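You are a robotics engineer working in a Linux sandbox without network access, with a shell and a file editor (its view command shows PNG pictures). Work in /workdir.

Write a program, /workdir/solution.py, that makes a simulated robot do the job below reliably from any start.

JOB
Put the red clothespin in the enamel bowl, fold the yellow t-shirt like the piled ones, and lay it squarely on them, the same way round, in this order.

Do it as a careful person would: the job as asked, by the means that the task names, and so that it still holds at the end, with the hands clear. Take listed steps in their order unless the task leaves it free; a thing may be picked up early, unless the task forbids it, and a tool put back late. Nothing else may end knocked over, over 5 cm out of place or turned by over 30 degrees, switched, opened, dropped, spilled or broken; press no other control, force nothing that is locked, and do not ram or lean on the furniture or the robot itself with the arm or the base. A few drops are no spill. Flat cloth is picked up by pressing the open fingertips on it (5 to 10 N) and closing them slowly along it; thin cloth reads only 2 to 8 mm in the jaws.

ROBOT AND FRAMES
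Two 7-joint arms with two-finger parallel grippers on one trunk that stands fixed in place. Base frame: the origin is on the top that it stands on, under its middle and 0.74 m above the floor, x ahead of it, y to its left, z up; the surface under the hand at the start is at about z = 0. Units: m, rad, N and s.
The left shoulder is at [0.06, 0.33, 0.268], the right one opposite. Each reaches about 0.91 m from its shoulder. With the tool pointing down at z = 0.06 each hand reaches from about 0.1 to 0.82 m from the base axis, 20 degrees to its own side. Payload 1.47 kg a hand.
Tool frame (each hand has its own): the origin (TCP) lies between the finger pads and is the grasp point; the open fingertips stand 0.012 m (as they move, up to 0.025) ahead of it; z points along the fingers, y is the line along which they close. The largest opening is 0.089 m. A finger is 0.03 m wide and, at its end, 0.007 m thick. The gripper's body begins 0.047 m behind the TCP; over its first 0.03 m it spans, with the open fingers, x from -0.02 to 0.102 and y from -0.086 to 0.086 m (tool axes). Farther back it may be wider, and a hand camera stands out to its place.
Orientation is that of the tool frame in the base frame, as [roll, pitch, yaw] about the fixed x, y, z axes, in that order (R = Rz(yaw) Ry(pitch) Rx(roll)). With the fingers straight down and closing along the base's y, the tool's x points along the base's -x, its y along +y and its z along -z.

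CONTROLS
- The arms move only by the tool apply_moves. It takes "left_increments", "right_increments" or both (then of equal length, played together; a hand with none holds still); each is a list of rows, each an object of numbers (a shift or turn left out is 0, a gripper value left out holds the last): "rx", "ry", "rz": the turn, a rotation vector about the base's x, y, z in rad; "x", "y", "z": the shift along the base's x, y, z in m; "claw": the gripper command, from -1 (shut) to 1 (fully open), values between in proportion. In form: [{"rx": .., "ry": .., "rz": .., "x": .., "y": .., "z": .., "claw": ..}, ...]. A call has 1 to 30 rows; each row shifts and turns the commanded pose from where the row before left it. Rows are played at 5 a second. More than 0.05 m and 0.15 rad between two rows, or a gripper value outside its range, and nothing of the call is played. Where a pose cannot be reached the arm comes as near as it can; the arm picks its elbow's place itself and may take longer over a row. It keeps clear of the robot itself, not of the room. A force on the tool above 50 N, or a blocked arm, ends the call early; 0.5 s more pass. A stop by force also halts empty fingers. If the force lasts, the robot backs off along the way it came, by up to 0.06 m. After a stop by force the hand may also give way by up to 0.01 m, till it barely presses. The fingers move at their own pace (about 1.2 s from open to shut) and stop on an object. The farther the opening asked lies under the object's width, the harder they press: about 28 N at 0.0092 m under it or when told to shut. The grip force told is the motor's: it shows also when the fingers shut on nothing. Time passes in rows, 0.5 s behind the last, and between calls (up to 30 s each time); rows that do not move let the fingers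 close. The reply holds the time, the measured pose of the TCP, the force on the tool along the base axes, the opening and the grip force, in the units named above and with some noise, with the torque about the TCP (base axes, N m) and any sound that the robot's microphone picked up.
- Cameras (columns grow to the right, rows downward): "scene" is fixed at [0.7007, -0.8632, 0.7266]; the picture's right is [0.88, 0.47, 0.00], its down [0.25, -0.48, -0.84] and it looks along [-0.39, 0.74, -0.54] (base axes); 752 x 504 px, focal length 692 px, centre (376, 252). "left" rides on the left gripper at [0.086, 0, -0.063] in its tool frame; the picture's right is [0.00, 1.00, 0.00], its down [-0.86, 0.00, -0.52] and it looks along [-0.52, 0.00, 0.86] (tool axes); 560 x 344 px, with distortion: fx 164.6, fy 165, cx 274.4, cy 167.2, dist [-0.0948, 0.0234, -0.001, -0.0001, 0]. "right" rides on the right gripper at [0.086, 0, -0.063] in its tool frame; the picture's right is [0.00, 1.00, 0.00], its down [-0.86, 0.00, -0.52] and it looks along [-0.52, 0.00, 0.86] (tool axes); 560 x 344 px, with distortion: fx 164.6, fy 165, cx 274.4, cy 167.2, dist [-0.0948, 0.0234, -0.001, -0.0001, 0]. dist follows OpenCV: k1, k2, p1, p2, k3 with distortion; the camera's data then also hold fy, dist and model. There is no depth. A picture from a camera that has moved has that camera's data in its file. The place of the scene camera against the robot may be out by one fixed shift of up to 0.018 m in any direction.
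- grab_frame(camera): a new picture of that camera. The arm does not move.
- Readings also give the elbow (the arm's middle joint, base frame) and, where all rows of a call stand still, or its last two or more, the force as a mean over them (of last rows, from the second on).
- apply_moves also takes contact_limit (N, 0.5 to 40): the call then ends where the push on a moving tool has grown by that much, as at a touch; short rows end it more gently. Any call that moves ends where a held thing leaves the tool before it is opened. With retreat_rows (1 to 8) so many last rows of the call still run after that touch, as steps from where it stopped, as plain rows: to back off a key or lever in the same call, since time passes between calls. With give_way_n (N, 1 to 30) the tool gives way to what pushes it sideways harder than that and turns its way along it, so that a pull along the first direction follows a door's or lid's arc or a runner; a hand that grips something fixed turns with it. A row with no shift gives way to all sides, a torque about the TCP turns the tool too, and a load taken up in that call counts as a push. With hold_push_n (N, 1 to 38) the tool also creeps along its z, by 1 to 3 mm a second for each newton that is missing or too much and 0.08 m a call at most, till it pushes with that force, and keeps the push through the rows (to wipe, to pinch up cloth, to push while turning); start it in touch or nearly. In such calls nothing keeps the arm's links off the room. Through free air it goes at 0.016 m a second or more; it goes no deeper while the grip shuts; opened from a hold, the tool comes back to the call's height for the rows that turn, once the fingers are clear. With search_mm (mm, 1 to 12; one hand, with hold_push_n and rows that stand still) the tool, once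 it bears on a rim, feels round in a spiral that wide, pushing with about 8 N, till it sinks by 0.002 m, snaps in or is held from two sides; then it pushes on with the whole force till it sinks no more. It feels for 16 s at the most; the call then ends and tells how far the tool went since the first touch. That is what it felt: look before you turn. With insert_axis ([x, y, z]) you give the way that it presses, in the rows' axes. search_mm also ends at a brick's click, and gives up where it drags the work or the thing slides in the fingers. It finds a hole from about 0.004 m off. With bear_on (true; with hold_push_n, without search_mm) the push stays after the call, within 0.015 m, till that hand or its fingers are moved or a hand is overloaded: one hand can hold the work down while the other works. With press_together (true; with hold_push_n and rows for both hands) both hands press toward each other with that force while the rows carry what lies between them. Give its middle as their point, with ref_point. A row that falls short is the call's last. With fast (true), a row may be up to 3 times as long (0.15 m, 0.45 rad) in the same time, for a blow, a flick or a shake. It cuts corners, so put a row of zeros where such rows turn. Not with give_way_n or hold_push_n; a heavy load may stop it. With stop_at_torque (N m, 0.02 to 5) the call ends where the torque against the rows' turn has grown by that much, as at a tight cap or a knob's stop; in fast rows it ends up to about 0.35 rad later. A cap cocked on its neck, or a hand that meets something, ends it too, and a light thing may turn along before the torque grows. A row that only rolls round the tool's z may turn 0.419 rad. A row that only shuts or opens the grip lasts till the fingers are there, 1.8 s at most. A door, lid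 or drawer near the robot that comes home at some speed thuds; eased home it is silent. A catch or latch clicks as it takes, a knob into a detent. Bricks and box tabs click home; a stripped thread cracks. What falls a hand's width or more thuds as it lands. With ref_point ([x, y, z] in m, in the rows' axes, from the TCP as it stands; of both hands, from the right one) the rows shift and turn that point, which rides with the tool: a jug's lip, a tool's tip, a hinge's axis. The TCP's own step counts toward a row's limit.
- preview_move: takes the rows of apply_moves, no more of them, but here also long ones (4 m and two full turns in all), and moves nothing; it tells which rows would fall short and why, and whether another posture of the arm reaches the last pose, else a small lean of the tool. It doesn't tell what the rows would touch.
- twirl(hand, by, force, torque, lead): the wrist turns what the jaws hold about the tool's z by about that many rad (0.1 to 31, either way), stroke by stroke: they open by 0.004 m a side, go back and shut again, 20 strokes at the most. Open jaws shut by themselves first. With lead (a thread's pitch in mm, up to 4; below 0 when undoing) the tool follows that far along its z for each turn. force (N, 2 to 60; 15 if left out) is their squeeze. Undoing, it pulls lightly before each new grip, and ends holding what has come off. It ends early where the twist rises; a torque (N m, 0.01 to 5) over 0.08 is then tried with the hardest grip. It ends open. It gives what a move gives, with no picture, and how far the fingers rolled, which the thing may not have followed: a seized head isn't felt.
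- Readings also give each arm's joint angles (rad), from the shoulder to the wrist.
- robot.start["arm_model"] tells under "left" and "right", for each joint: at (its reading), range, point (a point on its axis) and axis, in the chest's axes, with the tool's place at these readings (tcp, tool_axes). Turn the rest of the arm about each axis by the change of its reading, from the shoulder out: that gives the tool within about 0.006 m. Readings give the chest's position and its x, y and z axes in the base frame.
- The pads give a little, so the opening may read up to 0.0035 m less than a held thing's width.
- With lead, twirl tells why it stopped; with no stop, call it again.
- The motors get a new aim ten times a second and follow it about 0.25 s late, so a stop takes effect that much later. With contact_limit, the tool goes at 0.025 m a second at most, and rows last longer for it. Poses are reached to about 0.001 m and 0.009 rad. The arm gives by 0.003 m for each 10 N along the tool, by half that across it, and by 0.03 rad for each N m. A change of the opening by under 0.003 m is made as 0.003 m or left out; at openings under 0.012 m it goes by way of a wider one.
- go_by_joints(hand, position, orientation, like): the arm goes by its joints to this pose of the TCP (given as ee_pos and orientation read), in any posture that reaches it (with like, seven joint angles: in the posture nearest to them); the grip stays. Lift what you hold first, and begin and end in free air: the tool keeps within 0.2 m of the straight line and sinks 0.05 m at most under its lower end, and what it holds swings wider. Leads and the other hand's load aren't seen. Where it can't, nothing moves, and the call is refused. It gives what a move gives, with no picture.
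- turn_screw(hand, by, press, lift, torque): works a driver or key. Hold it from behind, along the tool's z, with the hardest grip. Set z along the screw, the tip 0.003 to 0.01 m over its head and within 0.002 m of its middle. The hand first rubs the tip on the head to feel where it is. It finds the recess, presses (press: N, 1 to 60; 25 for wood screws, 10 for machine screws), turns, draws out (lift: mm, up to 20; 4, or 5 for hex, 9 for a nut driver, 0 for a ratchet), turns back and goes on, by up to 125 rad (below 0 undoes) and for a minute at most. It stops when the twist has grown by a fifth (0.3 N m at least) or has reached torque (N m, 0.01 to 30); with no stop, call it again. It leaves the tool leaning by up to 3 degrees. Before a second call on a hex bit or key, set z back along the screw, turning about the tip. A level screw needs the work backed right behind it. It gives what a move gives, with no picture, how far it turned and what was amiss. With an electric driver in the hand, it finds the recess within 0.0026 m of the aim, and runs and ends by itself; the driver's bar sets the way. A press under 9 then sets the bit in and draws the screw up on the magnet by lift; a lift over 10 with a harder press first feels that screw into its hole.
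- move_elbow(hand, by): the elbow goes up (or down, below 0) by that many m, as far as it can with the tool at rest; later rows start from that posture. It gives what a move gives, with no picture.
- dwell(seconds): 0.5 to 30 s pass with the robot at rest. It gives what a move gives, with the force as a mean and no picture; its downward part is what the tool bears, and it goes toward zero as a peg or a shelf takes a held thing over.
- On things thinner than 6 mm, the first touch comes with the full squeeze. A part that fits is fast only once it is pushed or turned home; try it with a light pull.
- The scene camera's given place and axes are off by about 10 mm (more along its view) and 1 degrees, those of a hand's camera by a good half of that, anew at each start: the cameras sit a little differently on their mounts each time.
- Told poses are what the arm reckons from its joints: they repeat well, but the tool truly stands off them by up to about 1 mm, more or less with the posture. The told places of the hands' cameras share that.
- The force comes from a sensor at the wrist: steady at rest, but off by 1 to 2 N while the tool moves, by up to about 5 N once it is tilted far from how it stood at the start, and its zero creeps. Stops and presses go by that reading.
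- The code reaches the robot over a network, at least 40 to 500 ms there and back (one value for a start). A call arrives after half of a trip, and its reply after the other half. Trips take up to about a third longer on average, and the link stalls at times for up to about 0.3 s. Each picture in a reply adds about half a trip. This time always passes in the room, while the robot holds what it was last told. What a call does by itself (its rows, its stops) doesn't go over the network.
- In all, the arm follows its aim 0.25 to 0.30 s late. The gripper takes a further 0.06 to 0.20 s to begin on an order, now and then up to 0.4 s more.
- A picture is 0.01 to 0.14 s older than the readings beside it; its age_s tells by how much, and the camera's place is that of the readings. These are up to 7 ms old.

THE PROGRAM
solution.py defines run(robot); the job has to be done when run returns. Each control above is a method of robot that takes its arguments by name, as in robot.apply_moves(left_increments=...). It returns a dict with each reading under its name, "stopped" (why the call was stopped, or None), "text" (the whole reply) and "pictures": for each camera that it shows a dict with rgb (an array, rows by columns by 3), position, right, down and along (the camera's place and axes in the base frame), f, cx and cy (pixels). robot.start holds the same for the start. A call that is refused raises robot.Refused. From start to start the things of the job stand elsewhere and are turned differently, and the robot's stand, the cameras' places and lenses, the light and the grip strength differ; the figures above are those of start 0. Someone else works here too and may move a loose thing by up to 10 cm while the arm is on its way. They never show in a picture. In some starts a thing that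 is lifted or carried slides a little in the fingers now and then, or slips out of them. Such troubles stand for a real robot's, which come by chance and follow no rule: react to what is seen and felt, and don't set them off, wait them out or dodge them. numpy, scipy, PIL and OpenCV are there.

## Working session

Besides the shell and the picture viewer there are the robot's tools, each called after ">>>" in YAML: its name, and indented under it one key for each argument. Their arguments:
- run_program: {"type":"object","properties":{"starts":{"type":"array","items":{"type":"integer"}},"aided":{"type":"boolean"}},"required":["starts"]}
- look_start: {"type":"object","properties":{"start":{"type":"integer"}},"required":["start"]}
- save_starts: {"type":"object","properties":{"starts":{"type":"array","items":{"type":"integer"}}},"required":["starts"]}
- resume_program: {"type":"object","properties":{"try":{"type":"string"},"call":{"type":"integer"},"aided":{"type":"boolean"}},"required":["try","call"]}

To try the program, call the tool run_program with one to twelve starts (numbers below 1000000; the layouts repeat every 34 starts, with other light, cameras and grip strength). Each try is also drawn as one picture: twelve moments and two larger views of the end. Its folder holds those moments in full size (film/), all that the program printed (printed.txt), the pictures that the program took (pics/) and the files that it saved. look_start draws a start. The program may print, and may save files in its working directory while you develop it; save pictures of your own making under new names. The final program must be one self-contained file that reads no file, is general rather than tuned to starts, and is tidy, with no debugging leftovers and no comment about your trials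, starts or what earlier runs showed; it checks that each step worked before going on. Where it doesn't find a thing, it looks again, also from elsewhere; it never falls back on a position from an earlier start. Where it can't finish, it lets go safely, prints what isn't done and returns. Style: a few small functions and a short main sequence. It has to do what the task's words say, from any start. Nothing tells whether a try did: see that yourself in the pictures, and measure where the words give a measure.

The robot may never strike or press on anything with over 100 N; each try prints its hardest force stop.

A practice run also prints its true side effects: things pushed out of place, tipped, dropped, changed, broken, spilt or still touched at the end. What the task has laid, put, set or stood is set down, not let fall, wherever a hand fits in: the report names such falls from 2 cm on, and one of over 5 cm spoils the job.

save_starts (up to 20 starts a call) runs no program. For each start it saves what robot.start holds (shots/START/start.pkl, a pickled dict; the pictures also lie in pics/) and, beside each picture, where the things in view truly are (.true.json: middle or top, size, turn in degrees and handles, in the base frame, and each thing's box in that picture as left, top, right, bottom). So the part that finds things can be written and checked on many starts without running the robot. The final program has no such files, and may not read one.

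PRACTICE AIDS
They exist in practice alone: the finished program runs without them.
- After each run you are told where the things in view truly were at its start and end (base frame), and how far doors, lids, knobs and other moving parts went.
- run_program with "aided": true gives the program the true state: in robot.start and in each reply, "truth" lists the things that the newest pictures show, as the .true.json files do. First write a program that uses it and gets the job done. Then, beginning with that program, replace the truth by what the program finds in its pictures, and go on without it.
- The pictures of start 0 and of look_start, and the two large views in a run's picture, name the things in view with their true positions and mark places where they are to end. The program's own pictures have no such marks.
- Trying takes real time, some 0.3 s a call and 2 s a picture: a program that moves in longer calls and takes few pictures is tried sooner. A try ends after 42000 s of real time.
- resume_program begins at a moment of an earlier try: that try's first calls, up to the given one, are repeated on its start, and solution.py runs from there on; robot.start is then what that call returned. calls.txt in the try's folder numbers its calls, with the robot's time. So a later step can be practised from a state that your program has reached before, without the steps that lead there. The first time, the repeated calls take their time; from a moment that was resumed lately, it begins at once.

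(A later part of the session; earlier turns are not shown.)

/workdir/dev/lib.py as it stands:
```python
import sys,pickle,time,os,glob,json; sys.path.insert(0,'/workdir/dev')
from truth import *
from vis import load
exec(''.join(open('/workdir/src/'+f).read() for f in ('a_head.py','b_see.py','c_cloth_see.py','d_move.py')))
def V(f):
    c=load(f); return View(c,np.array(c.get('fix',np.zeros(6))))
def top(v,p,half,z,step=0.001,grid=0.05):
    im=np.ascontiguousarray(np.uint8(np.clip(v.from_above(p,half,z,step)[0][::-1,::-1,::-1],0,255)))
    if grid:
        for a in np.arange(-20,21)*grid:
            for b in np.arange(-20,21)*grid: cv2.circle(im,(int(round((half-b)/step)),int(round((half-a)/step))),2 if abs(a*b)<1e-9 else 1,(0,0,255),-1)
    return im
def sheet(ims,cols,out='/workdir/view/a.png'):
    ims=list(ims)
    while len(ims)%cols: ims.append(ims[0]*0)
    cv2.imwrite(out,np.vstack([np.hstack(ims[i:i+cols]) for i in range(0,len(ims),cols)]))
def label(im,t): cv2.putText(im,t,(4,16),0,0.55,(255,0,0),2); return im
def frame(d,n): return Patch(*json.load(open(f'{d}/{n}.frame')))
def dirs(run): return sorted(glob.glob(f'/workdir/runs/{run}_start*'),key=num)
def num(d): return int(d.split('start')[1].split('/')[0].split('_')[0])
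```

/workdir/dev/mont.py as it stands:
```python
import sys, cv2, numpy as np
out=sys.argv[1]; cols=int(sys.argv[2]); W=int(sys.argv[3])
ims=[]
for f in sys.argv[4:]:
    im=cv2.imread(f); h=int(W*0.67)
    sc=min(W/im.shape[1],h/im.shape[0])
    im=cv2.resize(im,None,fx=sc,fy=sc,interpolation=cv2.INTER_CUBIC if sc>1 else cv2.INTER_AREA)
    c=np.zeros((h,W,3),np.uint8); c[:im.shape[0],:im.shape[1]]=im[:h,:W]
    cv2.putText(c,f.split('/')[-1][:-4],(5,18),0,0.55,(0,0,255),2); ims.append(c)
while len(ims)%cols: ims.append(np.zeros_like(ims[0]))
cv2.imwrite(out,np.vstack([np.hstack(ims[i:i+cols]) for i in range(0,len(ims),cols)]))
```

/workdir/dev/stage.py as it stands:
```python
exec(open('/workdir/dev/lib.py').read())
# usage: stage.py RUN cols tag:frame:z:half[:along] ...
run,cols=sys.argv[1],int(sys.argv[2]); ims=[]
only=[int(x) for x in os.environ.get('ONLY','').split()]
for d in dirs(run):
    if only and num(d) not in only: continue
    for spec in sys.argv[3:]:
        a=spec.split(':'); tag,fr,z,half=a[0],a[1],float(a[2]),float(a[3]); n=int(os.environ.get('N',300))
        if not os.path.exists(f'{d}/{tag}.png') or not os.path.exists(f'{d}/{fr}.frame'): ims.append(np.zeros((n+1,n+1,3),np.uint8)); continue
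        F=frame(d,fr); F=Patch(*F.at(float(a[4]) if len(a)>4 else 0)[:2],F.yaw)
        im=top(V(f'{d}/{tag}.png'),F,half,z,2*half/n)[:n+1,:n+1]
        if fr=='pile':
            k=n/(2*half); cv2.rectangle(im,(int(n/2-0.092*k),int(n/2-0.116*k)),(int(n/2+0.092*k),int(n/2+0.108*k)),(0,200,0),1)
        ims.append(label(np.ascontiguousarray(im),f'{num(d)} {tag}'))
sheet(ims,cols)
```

>>> run_program:
  starts: [9,24,7,19,22,1,0,2,13,14,18,31]
  aided: true

```text
start 9: the program ran to its end; ended at 148 s after 78 calls; force stops 0; side effects: none; picture: runs/013_start9/film.png
truly, at the start (base frame, m): red clothespin middle [0.289, 0.16, 0.008], turned -47.0 degrees; enamel bowl middle [0.5, 0.397, 0.025], turned -100.0 degrees; yellow t-shirt middle [0.438, -0.101, 0.002], its own corners (two of the hem, then the upper outer ends) [[0.205, -0.265, 0.002], [0.209, 0.068, 0.002], [0.556, 0.15, 0.003], [0.55, -0.355, 0.003]], the middle of its top edge [0.641, -0.104, 0.002], 100% lying open; green clothespin middle [0.488, 0.399, 0.012], turned 76.0 degrees; blue clothespin middle [0.512, 0.395, 0.012], turned -92.0 degrees
truly, at the end (base frame, m): red clothespin middle [0.503, 0.402, 0.028], turned -12.0 degrees; enamel bowl middle [0.5, 0.397, 0.025], turned -100.0 degrees; yellow t-shirt middle [0.198, -0.463, 0.042], its own corners (two of the hem, then the upper outer ends) [[0.312, -0.425, 0.056], [0.28, -0.534, 0.05], [0.221, -0.471, 0.059], [0.215, -0.495, 0.054]], the middle of its top edge [0.298, -0.499, 0.043], 26% lying open; green clothespin middle [0.488, 0.399, 0.012], turned 76.0 degrees; blue clothespin middle [0.512, 0.395, 0.012], turned -92.0 degrees; folded blue t-shirt middle [0.291, -0.481, 0.031], turned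 -104.0 degrees; folded green t-shirt middle [0.299, -0.493, 0.01], turned -106.0 degrees
end [-68.  -6. 175. 188.] 0 3775

start 24: the program ran to its end; ended at 161 s after 90 calls; force stops 0; side effects: none; picture: runs/013_start24/film.png
truly, at the start (base frame, m): red clothespin middle [0.174, 0.26, 0.008], turned 31.0 degrees; enamel bowl middle [0.497, 0.259, 0.025], turned -62.0 degrees; yellow t-shirt middle [0.295, -0.113, 0.002], its own corners (two of the hem, then the upper outer ends) [[0.037, -0.235, 0.002], [0.097, 0.092, 0.002], [0.454, 0.114, 0.003], [0.362, -0.382, 0.003]], the middle of its top edge [0.494, -0.15, 0.002], 100% lying open; green clothespin middle [0.486, 0.253, 0.012], turned 114.0 degrees; blue clothespin middle [0.507, 0.264, 0.012], turned -54.0 degrees
truly, at the end (base frame, m): red clothespin middle [0.491, 0.258, 0.028], turned -162.0 degrees; enamel bowl middle [0.497, 0.259, 0.025], turned -62.0 degrees; yellow t-shirt middle [0.106, -0.567, 0.044], its own corners (two of the hem, then the upper outer ends) [[0.243, -0.525, 0.061], [0.206, -0.638, 0.05], [0.098, -0.581, 0.047], [0.089, -0.557, 0.045]], the middle of its top edge [0.174, -0.597, 0.073], 23% lying open; green clothespin middle [0.486, 0.253, 0.012], turned 114.0 degrees; blue clothespin middle [0.507, 0.264, 0.012], turned -54.0 degrees; folded blue t-shirt middle [0.198, -0.586, 0.031], turned -101.0 degrees
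end [-51.   2. 149. 180.] 2 3555

start 7: the program ran to its end; ended at 159 s after 86 calls; force stops 0; side effects: none; picture: runs/013_start7/film.png
truly, at the start (base frame, m): red clothespin middle [0.454, 0.047, 0.008], turned 144.0 degrees; enamel bowl middle [0.615, 0.199, 0.025], turned 74.0 degrees; yellow t-shirt middle [0.399, -0.247, 0.002], its own corners (two of the hem, then the upper outer ends) [[0.178, -0.427, 0.002], [0.158, -0.095, 0.002], [0.498, 0.011, 0.003], [0.53, -0.491, 0.003]], the middle of its top edge [0.601, -0.234, 0.002], 100% lying open; blue clothespin middle [0.603, 0.203, 0.012], turned 82.0 degrees; green clothespin middle [0.626, 0.196, 0.012], turned -110.0 degrees
truly, at the end (base frame, m): red clothespin middle [0.616, 0.194, 0.028], turned 160.0 degrees; enamel bowl middle [0.615, 0.199, 0.025], turned 74.0 degrees; yellow t-shirt middle [0.177, -0.623, 0.04], its own corners (two of the hem, then the upper outer ends) [[0.28, -0.568, 0.055], [0.262, -0.648, 0.059], [0.19, -0.623, 0.06], [0.186, -0.653, 0.056]], the middle of its top edge [0.27, -0.635, 0.054], 21% lying open; blue clothespin middle [0.603, 0.203, 0.012], turned 82.0 degrees; green clothespin middle [0.626, 0.196, 0.012], turned -110.0 degrees; folded blue t-shirt middle [0.287, -0.61, 0.031], turned -85.0 degrees
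end [-76.  -2. 138. 175.] 0 3617

start 19: the program ran to its end; ended at 142 s after 85 calls; force stops 0; side effects: none; picture: runs/013_start19/film.png
truly, at the start (base frame, m): red clothespin middle [0.152, -0.012, 0.008], turned 70.0 degrees; enamel bowl middle [0.308, 0.015, 0.025], turned 179.0 degrees; yellow t-shirt middle [0.384, -0.25, 0.002], its own corners (two of the hem, then the upper outer ends) [[0.153, -0.417, 0.002], [0.153, -0.084, 0.002], [0.499, 0.002, 0.003], [0.499, -0.502, 0.003]], the middle of its top edge [0.587, -0.25, 0.002], 100% lying open; blue clothespin middle [0.308, 0.003, 0.012], turned -173.0 degrees; green clothespin middle [0.308, 0.027, 0.012], turned -5.0 degrees; folded blue t-shirt middle [0.267, -0.59, 0.031], turned -75.0 degrees; folded green t-shirt middle [0.28, -0.588, 0.01], turned -78.0 degrees
truly, at the end (base frame, m): red clothespin middle [0.309, 0.013, 0.028], turned 88.0 degrees; enamel bowl middle [0.308, 0.015, 0.025], turned 179.0 degrees; yellow t-shirt middle [0.244, -0.596, 0.057], its own corners (two of the hem, then the upper outer ends) [[0.322, -0.538, 0.063], [0.331, -0.619, 0.049], [0.264, -0.617, 0.052], [0.276, -0.623, 0.047]], the middle of its top edge [0.352, -0.557, 0.052], 26% lying open; green clothespin middle [0.309, 0.027, 0.012], turned -5.0 degrees; blue clothespin middle [0.308, 0.002, 0.012], turned -173.0 degrees; folded blue t-shirt middle [0.267, -0.59, 0.031], turned -75.0 degrees
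end [ -9.   0. 215. 179.] 0 3376

start 22: the program ran to its end; ended at 151 s after 85 calls; force stops 0; side effects: none; picture: runs/013_start22/film.png
truly, at the start (base frame, m): red clothespin middle [0.583, 0.169, 0.008], turned -166.0 degrees; enamel bowl middle [0.343, 0.036, 0.025], turned -112.0 degrees; yellow t-shirt middle [0.384, -0.3, 0.002], its own corners (two of the hem, then the upper outer ends) [[0.153, -0.467, 0.002], [0.153, -0.134, 0.002], [0.499, -0.048, 0.003], [0.499, -0.552, 0.003]], the middle of its top edge [0.587, -0.3, 0.002], 100% lying open; blue clothespin middle [0.354, 0.032, 0.012], turned -104.0 degrees; green clothespin middle [0.332, 0.041, 0.012], turned 64.0 degrees
truly, at the end (base frame, m): red clothespin middle [0.344, 0.04, 0.028], turned -29.0 degrees; enamel bowl middle [0.343, 0.036, 0.025], turned -112.0 degrees; yellow t-shirt middle [0.301, -0.698, 0.054], its own corners (two of the hem, then the upper outer ends) [[0.44, -0.689, 0.056], [0.417, -0.768, 0.053], [0.332, -0.692, 0.055], [0.308, -0.673, 0.049]], the middle of its top edge [0.366, -0.721, 0.052], 24% lying open; green clothespin middle [0.332, 0.041, 0.012], turned 64.0 degrees; blue clothespin middle [0.354, 0.032, 0.012], turned -104.0 degrees
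end [-33.  -3. 190. 173.] 0 3587

start 1: the program ran to its end; ended at 158 s after 87 calls; force stops 0; side effects: none; picture: runs/013_start1/film.png
truly, at the start (base frame, m): red clothespin middle [0.185, 0.067, 0.008], turned 64.0 degrees; enamel bowl middle [0.482, 0.233, 0.025], turned -23.0 degrees; yellow t-shirt middle [0.414, -0.188, 0.002], its own corners (two of the hem, then the upper outer ends) [[0.183, -0.355, 0.002], [0.182, -0.022, 0.002], [0.529, 0.065, 0.003], [0.529, -0.44, 0.003]], the middle of its top edge [0.617, -0.188, 0.002], 100% lying open; green clothespin middle [0.477, 0.222, 0.012], turned 153.0 degrees; blue clothespin middle [0.487, 0.244, 0.012], turned -15.0 degrees
truly, at the end (base frame, m): red clothespin middle [0.486, 0.226, 0.028], turned 62.0 degrees; enamel bowl middle [0.482, 0.233, 0.025], turned -23.0 degrees; yellow t-shirt middle [0.221, -0.665, 0.056], its own corners (two of the hem, then the upper outer ends) [[0.264, -0.536, 0.043], [0.227, -0.662, 0.057], [0.255, -0.649, 0.061], [0.271, -0.676, 0.059]], the middle of its top edge [0.325, -0.604, 0.043], 27% lying open; green clothespin middle [0.477, 0.222, 0.012], turned 153.0 degrees; blue clothespin middle [0.487, 0.244, 0.012], turned -15.0 degrees; folded blue t-shirt middle [0.264, -0.63, 0.031], turned -58.0 degrees
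end [-33.  -6. 215. 179.] 0 3613

start 0: the program ran to its end; ended at 135 s after 80 calls; force stops 0; side effects: none; picture: runs/013_start0/film.png
truly, at the start (base frame, m): red clothespin middle [0.172, 0.15, 0.008], turned -156.0 degrees; enamel bowl middle [0.337, 0.245, 0.025], turned -138.0 degrees; yellow t-shirt middle [0.467, -0.192, 0.002], its own corners (two of the hem, then the upper outer ends) [[0.426, -0.475, 0.002], [0.186, -0.243, 0.002], [0.365, 0.066, 0.003], [0.728, -0.285, 0.003]], the middle of its top edge [0.608, -0.046, 0.002], 100% lying open; blue clothespin middle [0.345, 0.236, 0.012], turned -130.0 degrees; green clothespin middle [0.329, 0.253, 0.012], turned 38.0 degrees
truly, at the end (base frame, m): red clothespin middle [0.332, 0.244, 0.028], turned -52.0 degrees; enamel bowl middle [0.337, 0.245, 0.025], turned -138.0 degrees; yellow t-shirt middle [0.739, -0.531, 0.052], its own corners (two of the hem, then the upper outer ends) [[0.751, -0.433, 0.066], [0.816, -0.465, 0.055], [0.762, -0.519, 0.06], [0.784, -0.525, 0.059]], the middle of its top edge [0.797, -0.44, 0.082], 24% lying open; green clothespin middle [0.329, 0.253, 0.012], turned 38.0 degrees; blue clothespin middle [0.345, 0.236, 0.012], turned -130.0 degrees
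end [-45.  -1. 196. 177.] 1 3860

start 2: the program ran to its end; ended at 119 s after 71 calls; force stops 0; side effects: red clothespin was dropped, not set down; red clothespin was let fall 21 cm into its place; picture: runs/013_start2/film.png
truly, at the start (base frame, m): red clothespin middle [0.092, 0.059, 0.008], turned -16.0 degrees; enamel bowl middle [0.356, 0.246, 0.025], turned 114.0 degrees; yellow t-shirt middle [0.491, -0.13, 0.002], its own corners (two of the hem, then the upper outer ends) [[0.462, -0.414, 0.002], [0.213, -0.193, 0.002], [0.377, 0.123, 0.003], [0.756, -0.211, 0.003]], the middle of its top edge [0.625, 0.022, 0.002], 100% lying open; green clothespin middle [0.367, 0.251, 0.012], turned -70.0 degrees; blue clothespin middle [0.345, 0.241, 0.012], turned 122.0 degrees
truly, at the end (base frame, m): red clothespin middle [0.282, 0.129, 0.008], turned 60.0 degrees; enamel bowl middle [0.356, 0.246, 0.025], turned 114.0 degrees; yellow t-shirt middle [0.673, -0.56, 0.037], its own corners (two of the hem, then the upper outer ends) [[0.619, -0.591, 0.012], [0.654, -0.593, 0.011], [0.698, -0.523, 0.049], [0.723, -0.55, 0.043]], the middle of its top edge [0.754, -0.462, 0.06], 24% lying open; blue clothespin middle [0.345, 0.241, 0.012], turned 122.0 degrees; green clothespin middle [0.367, 0.251, 0.012], turned -70.0 degrees
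PIN Refused('it found no way there; nothing moved')
end [-75.   9. 194. 166.] 7 3624

start 13: the program ran to its end; ended at 143 s after 81 calls; force stops 0; side effects: none; picture: runs/013_start13/film.png
truly, at the start (base frame, m): red clothespin middle [0.215, 0.086, 0.008], turned 36.0 degrees; enamel bowl middle [0.295, 0.233, 0.025], turned 98.0 degrees; yellow t-shirt middle [0.446, -0.167, 0.002], its own corners (two of the hem, then the upper outer ends) [[0.401, -0.449, 0.002], [0.164, -0.214, 0.002], [0.347, 0.092, 0.003], [0.706, -0.263, 0.003]], the middle of its top edge [0.588, -0.023, 0.002], 100% lying open; green clothespin middle [0.307, 0.234, 0.012], turned -86.0 degrees; blue clothespin middle [0.283, 0.231, 0.012], turned 106.0 degrees
truly, at the end (base frame, m): red clothespin middle [0.303, 0.234, 0.028], turned 167.0 degrees; enamel bowl middle [0.295, 0.233, 0.025], turned 98.0 degrees; yellow t-shirt middle [0.606, -0.566, 0.05], its own corners (two of the hem, then the upper outer ends) [[0.7, -0.457, 0.057], [0.756, -0.541, 0.057], [0.628, -0.555, 0.058], [0.646, -0.571, 0.059]], the middle of its top edge [0.668, -0.527, 0.062], 26% lying open; blue clothespin middle [0.283, 0.231, 0.012], turned 106.0 degrees; green clothespin middle [0.307, 0.234, 0.012], turned -86.0 degrees
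end [-28.  -4. 196. 171.] 0 3460

start 14: the program ran to its end; ended at 145 s after 79 calls; force stops 0; side effects: none; picture: runs/013_start14/film.png
truly, at the start (base frame, m): red clothespin middle [0.19, 0.053, 0.008], turned 43.0 degrees; enamel bowl middle [0.292, 0.211, 0.025], turned -25.0 degrees; yellow t-shirt middle [0.461, -0.174, 0.002], its own corners (two of the hem, then the upper outer ends) [[0.428, -0.457, 0.002], [0.182, -0.232, 0.002], [0.352, 0.081, 0.003], [0.725, -0.259, 0.003]], the middle of its top edge [0.598, -0.024, 0.002], 100% lying open; blue clothespin middle [0.297, 0.222, 0.012], turned -17.0 degrees; green clothespin middle [0.287, 0.2, 0.012], turned 151.0 degrees
truly, at the end (base frame, m): red clothespin middle [0.29, 0.206, 0.028], turned 91.0 degrees; enamel bowl middle [0.292, 0.211, 0.025], turned -25.0 degrees; yellow t-shirt middle [0.65, -0.523, 0.053], its own corners (two of the hem, then the upper outer ends) [[0.704, -0.42, 0.052], [0.69, -0.495, 0.061], [0.674, -0.524, 0.062], [0.686, -0.517, 0.068]], the middle of its top edge [0.72, -0.44, 0.067], 24% lying open; blue clothespin middle [0.297, 0.222, 0.012], turned -17.0 degrees; green clothespin middle [0.287, 0.2, 0.012], turned 151.0 degrees
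end [-63.   9. 199. 178.] 10 3733

start 18: the program ran to its end; ended at 140 s after 78 calls; force stops 0; side effects: none; picture: runs/013_start18/film.png
truly, at the start (base frame, m): red clothespin middle [0.253, -0.064, 0.008], turned 46.0 degrees; enamel bowl middle [0.216, 0.164, 0.025], turned 163.0 degrees; yellow t-shirt middle [0.469, -0.185, 0.002], its own corners (two of the hem, then the upper outer ends) [[0.405, -0.463, 0.002], [0.185, -0.212, 0.002], [0.389, 0.081, 0.003], [0.721, -0.299, 0.003]], the middle of its top edge [0.622, -0.051, 0.002], 100% lying open; blue clothespin middle [0.213, 0.153, 0.012], turned 171.0 degrees; green clothespin middle [0.22, 0.176, 0.012], turned -21.0 degrees
truly, at the end (base frame, m): red clothespin middle [0.217, 0.164, 0.028], turned 71.0 degrees; enamel bowl middle [0.216, 0.164, 0.025], turned 163.0 degrees; yellow t-shirt middle [0.57, -0.532, 0.046], its own corners (two of the hem, then the upper outer ends) [[0.606, -0.481, 0.059], [0.65, -0.53, 0.049], [0.586, -0.522, 0.059], [0.603, -0.54, 0.058]], the middle of its top edge [0.676, -0.482, 0.054], 25% lying open; green clothespin middle [0.22, 0.176, 0.012], turned -21.0 degrees; blue clothespin middle [0.213, 0.153, 0.012], turned 171.0 degrees
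end [-61.  -1. 188. 178.] -5 3719

start 31: the program ran to its end; ended at 139 s after 79 calls; force stops 0; side effects: none; picture: runs/013_start31/film.png
truly, at the start (base frame, m): red clothespin middle [0.317, 0.237, 0.008], turned 171.0 degrees; enamel bowl middle [0.168, 0.5, 0.025], turned 102.0 degrees; yellow t-shirt middle [0.368, -0.015, 0.002], its own corners (two of the hem, then the upper outer ends) [[0.135, -0.18, 0.002], [0.138, 0.153, 0.002], [0.485, 0.236, 0.003], [0.481, -0.268, 0.003]], the middle of its top edge [0.571, -0.016, 0.002], 100% lying open; green clothespin middle [0.18, 0.502, 0.012], turned -82.0 degrees; blue clothespin middle [0.157, 0.497, 0.012], turned 110.0 degrees
truly, at the end (base frame, m): red clothespin middle [0.166, 0.504, 0.028], turned -172.0 degrees; enamel bowl middle [0.168, 0.5, 0.025], turned 102.0 degrees; yellow t-shirt middle [0.238, -0.485, 0.035], its own corners (two of the hem, then the upper outer ends) [[0.213, -0.494, 0.008], [0.326, -0.474, 0.05], [0.262, -0.475, 0.052], [0.265, -0.496, 0.049]], the middle of its top edge [0.334, -0.42, 0.053], 25% lying open; blue clothespin middle [0.157, 0.497, 0.012], turned 110.0 degrees; green clothespin middle [0.18, 0.502, 0.012], turned -82.0 degrees; folded blue t-shirt middle [0.346, -0.419, 0.031], turned -57.0 degrees; folded green t-shirt middle [0.358, -0.423, 0.01], turned -59.0 degrees
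end [-91.   6. 177. 176.] 2 3299
```

```bash
cd /workdir; N=240 python3 dev/stage.py 013 8 roll0:strip2:0.012:0.16:0.33 pack:strip2:0.012:0.16:0.33 roll1:pile:0.052:0.16 end:pile:0.052:0.16
```

```text
(no output)
```

View /workdir/view/a.png

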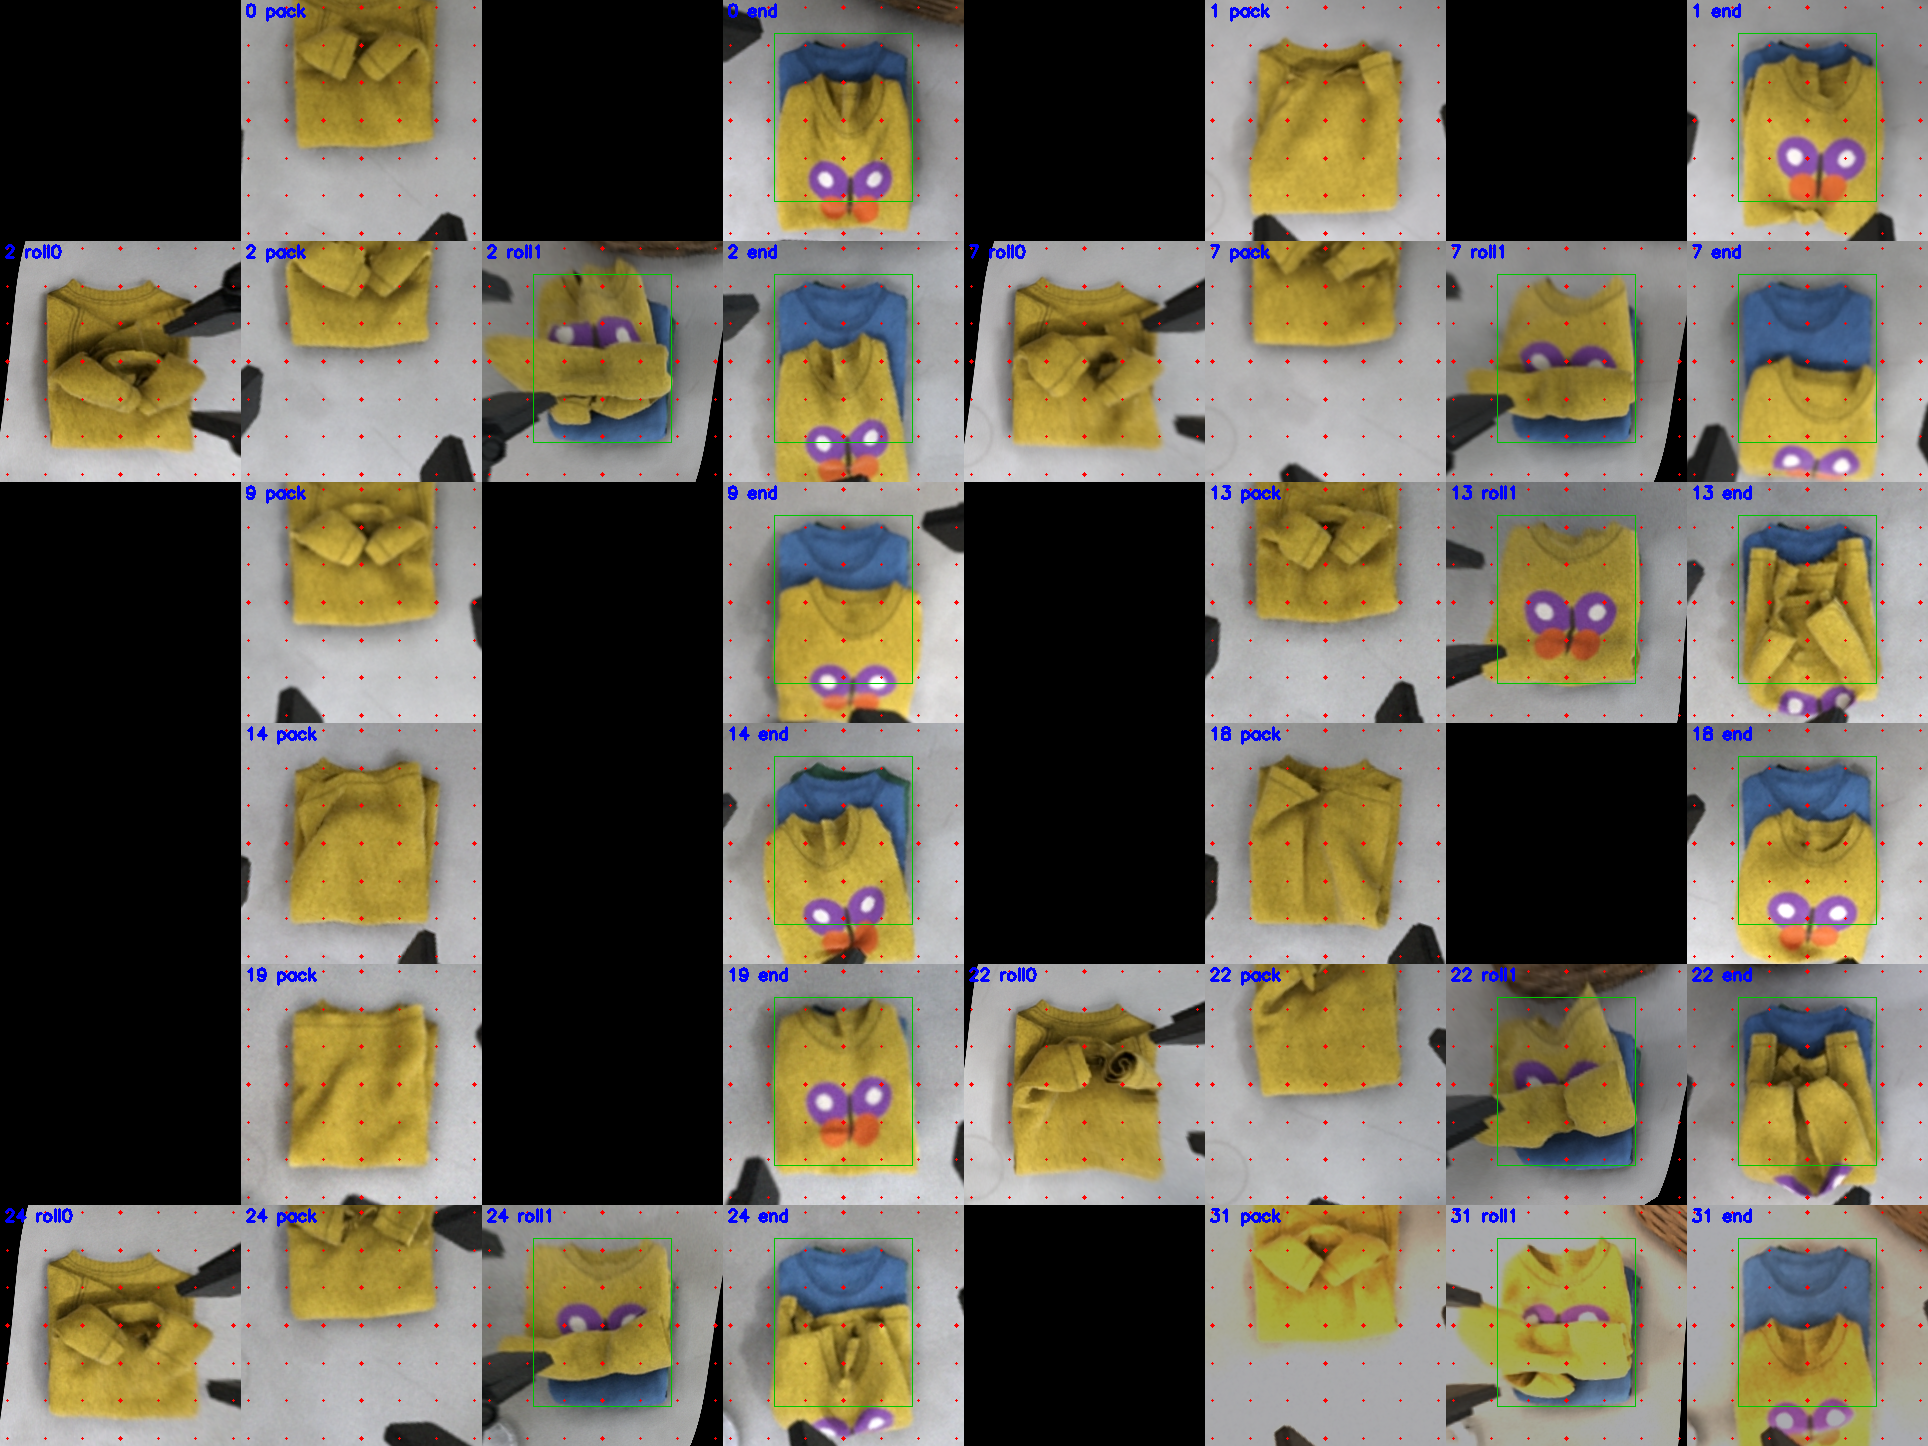

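```bash
cd /workdir
ONLY="19 1 0 9 14 18" N=320 python3 dev/stage.py 013 6 end:pile:0.058:0.16:-0.03; cp view/a.png view/b.png;  python3 dev/mont.py view/c.png 4 480 $(for s in 19 14 1; do for t in hend hend_s laid low; do echo runs/013_start$s/$t.png; done; done); python3 -c "
import cv2,numpy as np
a=cv2.imread('view/b.png');b=cv2.imread('view/c.png');cv2.imwrite('view/a.png',np.vstack([a[:,:1920],b]))"; tail -n +1 runs/013_start2/log.txt | head -24 | cut -c1-190
```

```text
[2.7 10] R fly tip=[ 0.25 -0.46  0.42] z=[ 0.  0. -1.] f=[0.3, -0.1, 0.3] gap=0.0888 g=0.0 q=[-0.6 -0.7  0.   2.   0.   1.8 -1.6] 
pic p00 left
pic p01 scene
[4.6 19] L fly tip=[0.154 0.058 0.139] z=[-0.48  0.   -0.88] f=[0.1, 0.0, -0.2] gap=0.0888 g=0.0 q=[ 0.9 -0.3  0.   2.5  0.4  1.2 -2.8] 
pic p02 left
[6.4 24] L play 2 {} tip=[0.123 0.057 0.061] z=[-0.48 -0.01 -0.88] f=[-0.2, 0.0, -0.3] gap=0.06 g=0.1 q=[ 1.  -0.2  0.1  2.7  0.5  1.  -2.9] 
pic p03 left
[9.7 34] L play 2 {'contact_limit': 6} tip=[0.09  0.057 0.011] z=[-0.48  0.   -0.88] f=[0.1, -0.2, -0.5] gap=0.06 g=0.1 q=[ 1.  -0.   0.1  2.7  0.7  0.8 -2.9] 
[11.5 41] L play 1 {} tip=[0.09  0.057 0.011] z=[-0.48  0.   -0.88] f=[-0.1, -0.2, -0.1] gap=0.0149 g=28.3 q=[ 1.  -0.   0.1  2.7  0.7  0.8 -2.9] 
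[13.1 48] L play 5 {} tip=[0.161 0.057 0.14 ] z=[-0.48  0.   -0.88] f=[0.0, -0.3, -0.4] gap=0.0149 g=27.9 q=[ 0.9 -0.3  0.   2.5  0.4  1.2 -2.8] 
pic p04 left
[14.3 55] L play 1 {} tip=[0.166 0.057 0.15 ] z=[-0.48  0.   -0.88] f=[0.1, 0.2, -0.3] gap=0.0149 g=27.5 q=[ 0.9 -0.3  0.   2.5  0.4  1.3 -2.8] 
[16.6 65] L fly tip=[0.25  0.201 0.421] z=[-0.  0. -1.] f=[0.1, -0.2, -0.3] gap=0.0149 g=27.5 q=[ 0.6 -0.7  0.   2.  -0.   1.9 -1.6] 
[18.2 71] R fly tip=[ 0.411 -0.206  0.3  ] z=[ 0.16  0.49 -0.86] f=[0.1, 0.9, -0.1] gap=0.0888 g=0.0 q=[ 0.  -0.6 -0.   2.4  0.6  1.2 -1.4] 
pic p05 right
[20.7 82] R fly tip=[ 0.521 -0.132  0.26 ] z=[-0.39  0.34 -0.86] f=[-0.8, -0.2, -0.3] gap=0.0888 g=0.0 q=[ 0.2  0.4  0.   1.4  0.4  1.7 -2.3] 
pic p06 right
[23.4 92] R fly tip=[ 0.481 -0.135  0.26 ] z=[ 0.34  0.39 -0.86] f=[-0.1, 1.5, -0.1] gap=0.0888 g=0.1 q=[ 0.3 -0.4  0.   2.5  0.4  0.6 -0.8] 
pic p07 right
[26.2 107] R fly tip=[ 0.733 -0.477  0.21 ] z=[ 0.5  -0.1  -0.86] f=[0.2, 2.5, 1.3] gap=0.0888 g=0.1 q=[-0.2  0.4 -0.   1.8  0.   0.5 -0. ] 
pic pile right
layout 2 {'hwipe': 2, 'hwz': 0.018, 'hh': 0.06, 'wipe': 2, 'over': 0.04, 'lean0': 0.8}
shirt P(0.338 -0.302 0.847 0.000 0.000)
pile P(0.756 -0.483 0.794 0.211 0.178)
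```

View /workdir/view/a.png

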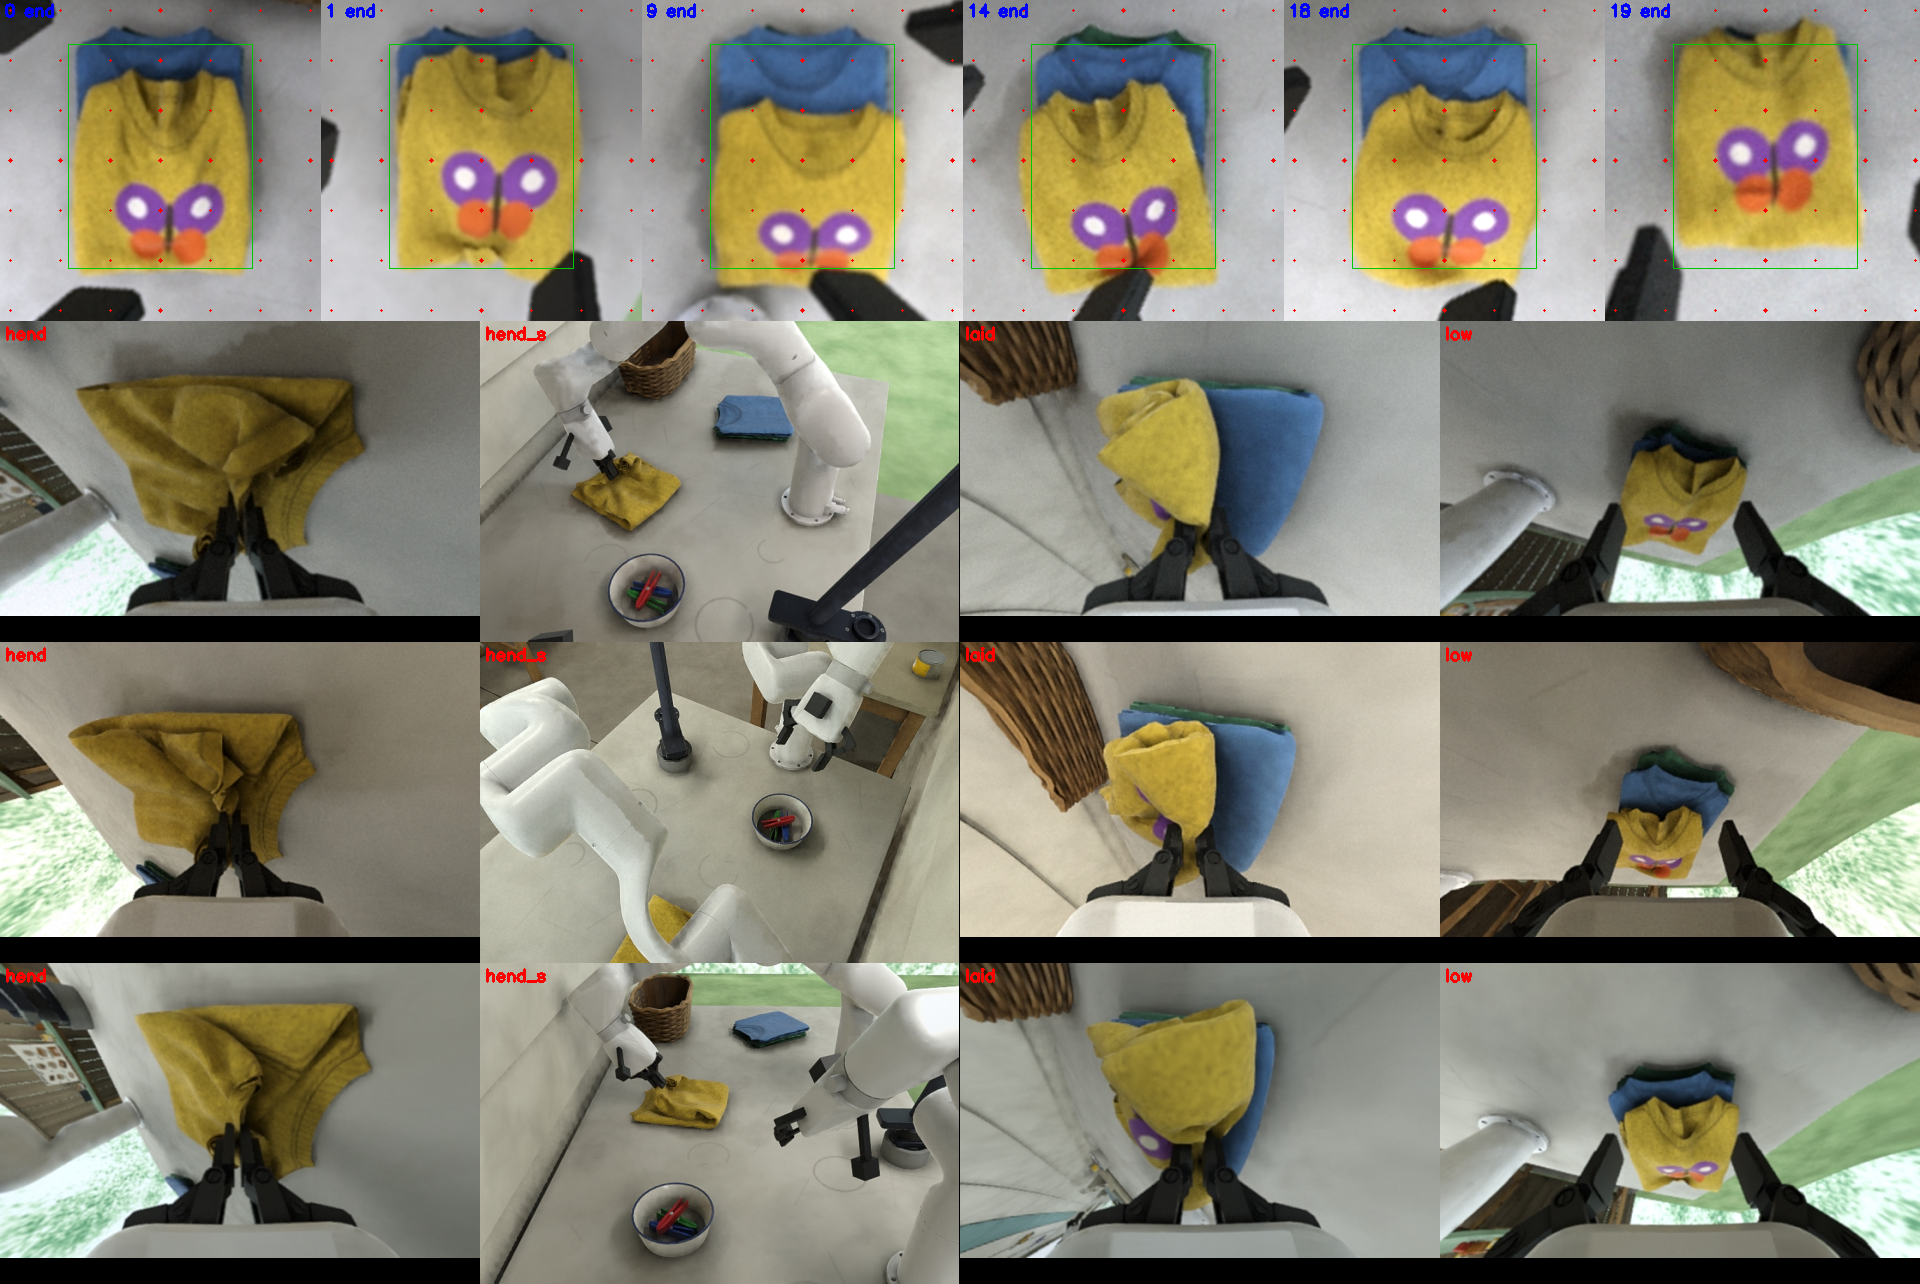

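```bash
cd /workdir; for d in runs/01[23]_start*; do echo -n "$(basename $d):$(sed -n '1,/^check/p' $d/log.txt | grep -c '^pic .* left')/$(grep -c STOP $d/log.txt) "; done; echo; grep -h STOP runs/013*/log.txt | sed 's/.*STOP//' | cut -c1-100 | sort | uniq -c; grep swing runs/013*/log.txt; ONLY="22 19 7 24 31 1" N=320 python3 dev/stage.py 013 6 strip:strip:0.005:0.27:0.22 slid:slide:0.005:0.27:0.22
```

```text
012_start0:8/1 012_start1:9/1 012_start13:8/1 012_start14:8/1 012_start18:8/1 012_start19:8/1 012_start2:7/4 012_start22:7/1 012_start24:9/1 012_start31:8/1 012_start7:7/1 012_start9:8/1 013_start0:8/1 013_start1:9/3 013_start13:8/1 013_start14:8/1 013_start18:8/1 013_start19:8/1 013_start2:5/0 013_start22:7/1 013_start24:9/1 013_start31:8/1 013_start7:7/1 013_start9:8/1 
      1 :stopped in row 14 (right hand): the arm was blocked (hand on something outside); the commanded pose
      2 :stopped in row 16 (left hand): the force on the tool changed by as much as was asked; the commanded
      2 :stopped in row 18 (left hand): the force on the tool changed by as much as was asked; the commanded
      3 :stopped in row 19 (left hand): the force on the tool changed by as much as was asked; the commanded
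      3 :stopped in row 20 (left hand): the force on the tool changed by as much as was asked; the commanded
      1 :stopped in row 21 (left hand): the force on the tool changed by as much as was asked; the commanded
      1 :stopped in row 6 (right hand): the arm was blocked (hand on something outside); the commanded pose 
runs/013_start1/log.txt:swing -0.125 0
runs/013_start19/log.txt:swing -0.25 0
runs/013_start22/log.txt:swing -0.35 0
runs/013_start24/log.txt:swing 0.025 0.02
runs/013_start7/log.txt:swing -0.25 0
```

View /workdir/view/a.png

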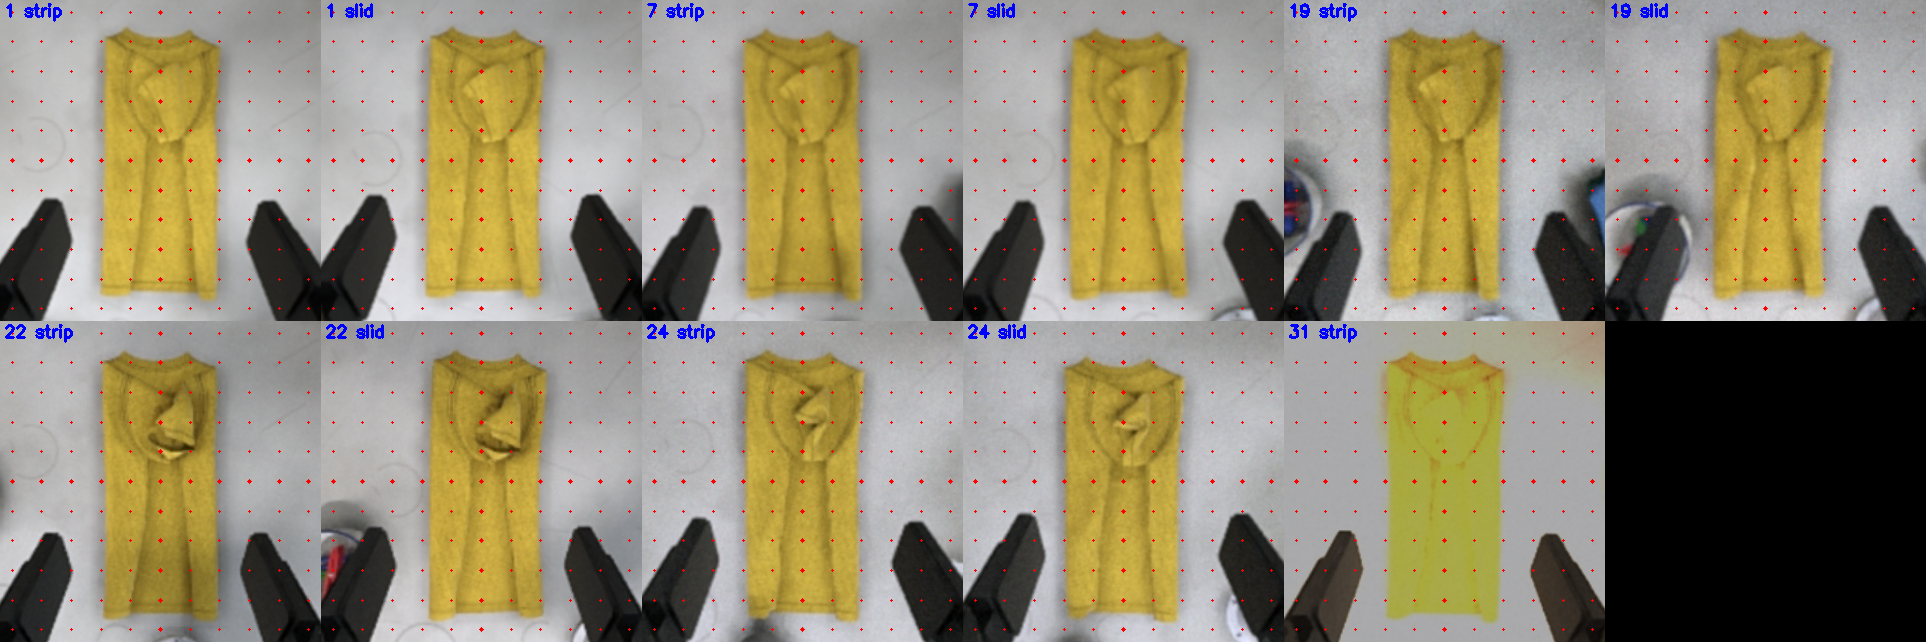

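```bash
cd /workdir; grep -B2 -A2 "blocked" runs/013_start1/log.txt | cut -c1-260; cat runs/013_start1/pile.frame; echo; python3 dev/mont.py view/a.png 3 640 runs/013_start1/{hang_s,laid_s,laid}.png
```

```text
[107.3 1475] R play 6 {'hold_push_n': 7} tip=[ 0.219 -0.146  0.002] z=[ 0.04 -0.   -1.  ] f=[-2.5, -0.4, 8.3] gap=0.0044 g=4.2 q=[ 0.9 -0.3  0.   3.1 -0.1  0.3 -0.5] 
pic hgrip right
[112.5 1703] R play 14 {} tip=[ 0.562 -0.19   0.05 ] z=[-0.58  0.05 -0.81] f=[0.6, -0.1, -0.1] gap=0.0044 g=4.2 q=[ 0.4  1.  -0.4  1.1  0.4  1.8 -1.4] STOP:stopped in row 14 (right hand): the arm was blocked (hand on something outside); the commanded pose is n
pic hend right
pic hend_s scene
[116.2 1825] R play 6 {} tip=[ 0.559 -0.191  0.073] z=[-0.59  0.05 -0.8 ] f=[0.1, -0.4, -0.4] gap=0.0403 g=0.1 q=[ 0.4  1.  -0.4  1.1  0.4  1.8 -1.4] STOP:stopped in row 6 (right hand): the arm was blocked (hand on something outside); the commanded pose is now
[119.0 1834] R fly tip=[ 0.496 -0.193  0.192] z=[ 0.47  0.21 -0.86] f=[0.0, -0.1, 0.0] gap=0.0403 g=0.2 q=[ 0.3 -0.4 -0.   2.7  0.2  0.3 -0.3] 
[120.9 1839] R play 1 {} tip=[ 0.496 -0.193  0.192] z=[ 0.47  0.21 -0.86] f=[-0.1, -0.1, 0.0] gap=0.0889 g=0.1 q=[ 0.3 -0.4 -0.   2.7  0.2  0.3 -0.3] 
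[0.2604505850330759, -0.6332014625901146, 0.5759586531581288, 0.21043810544562963, 0.17795624070570995]
```

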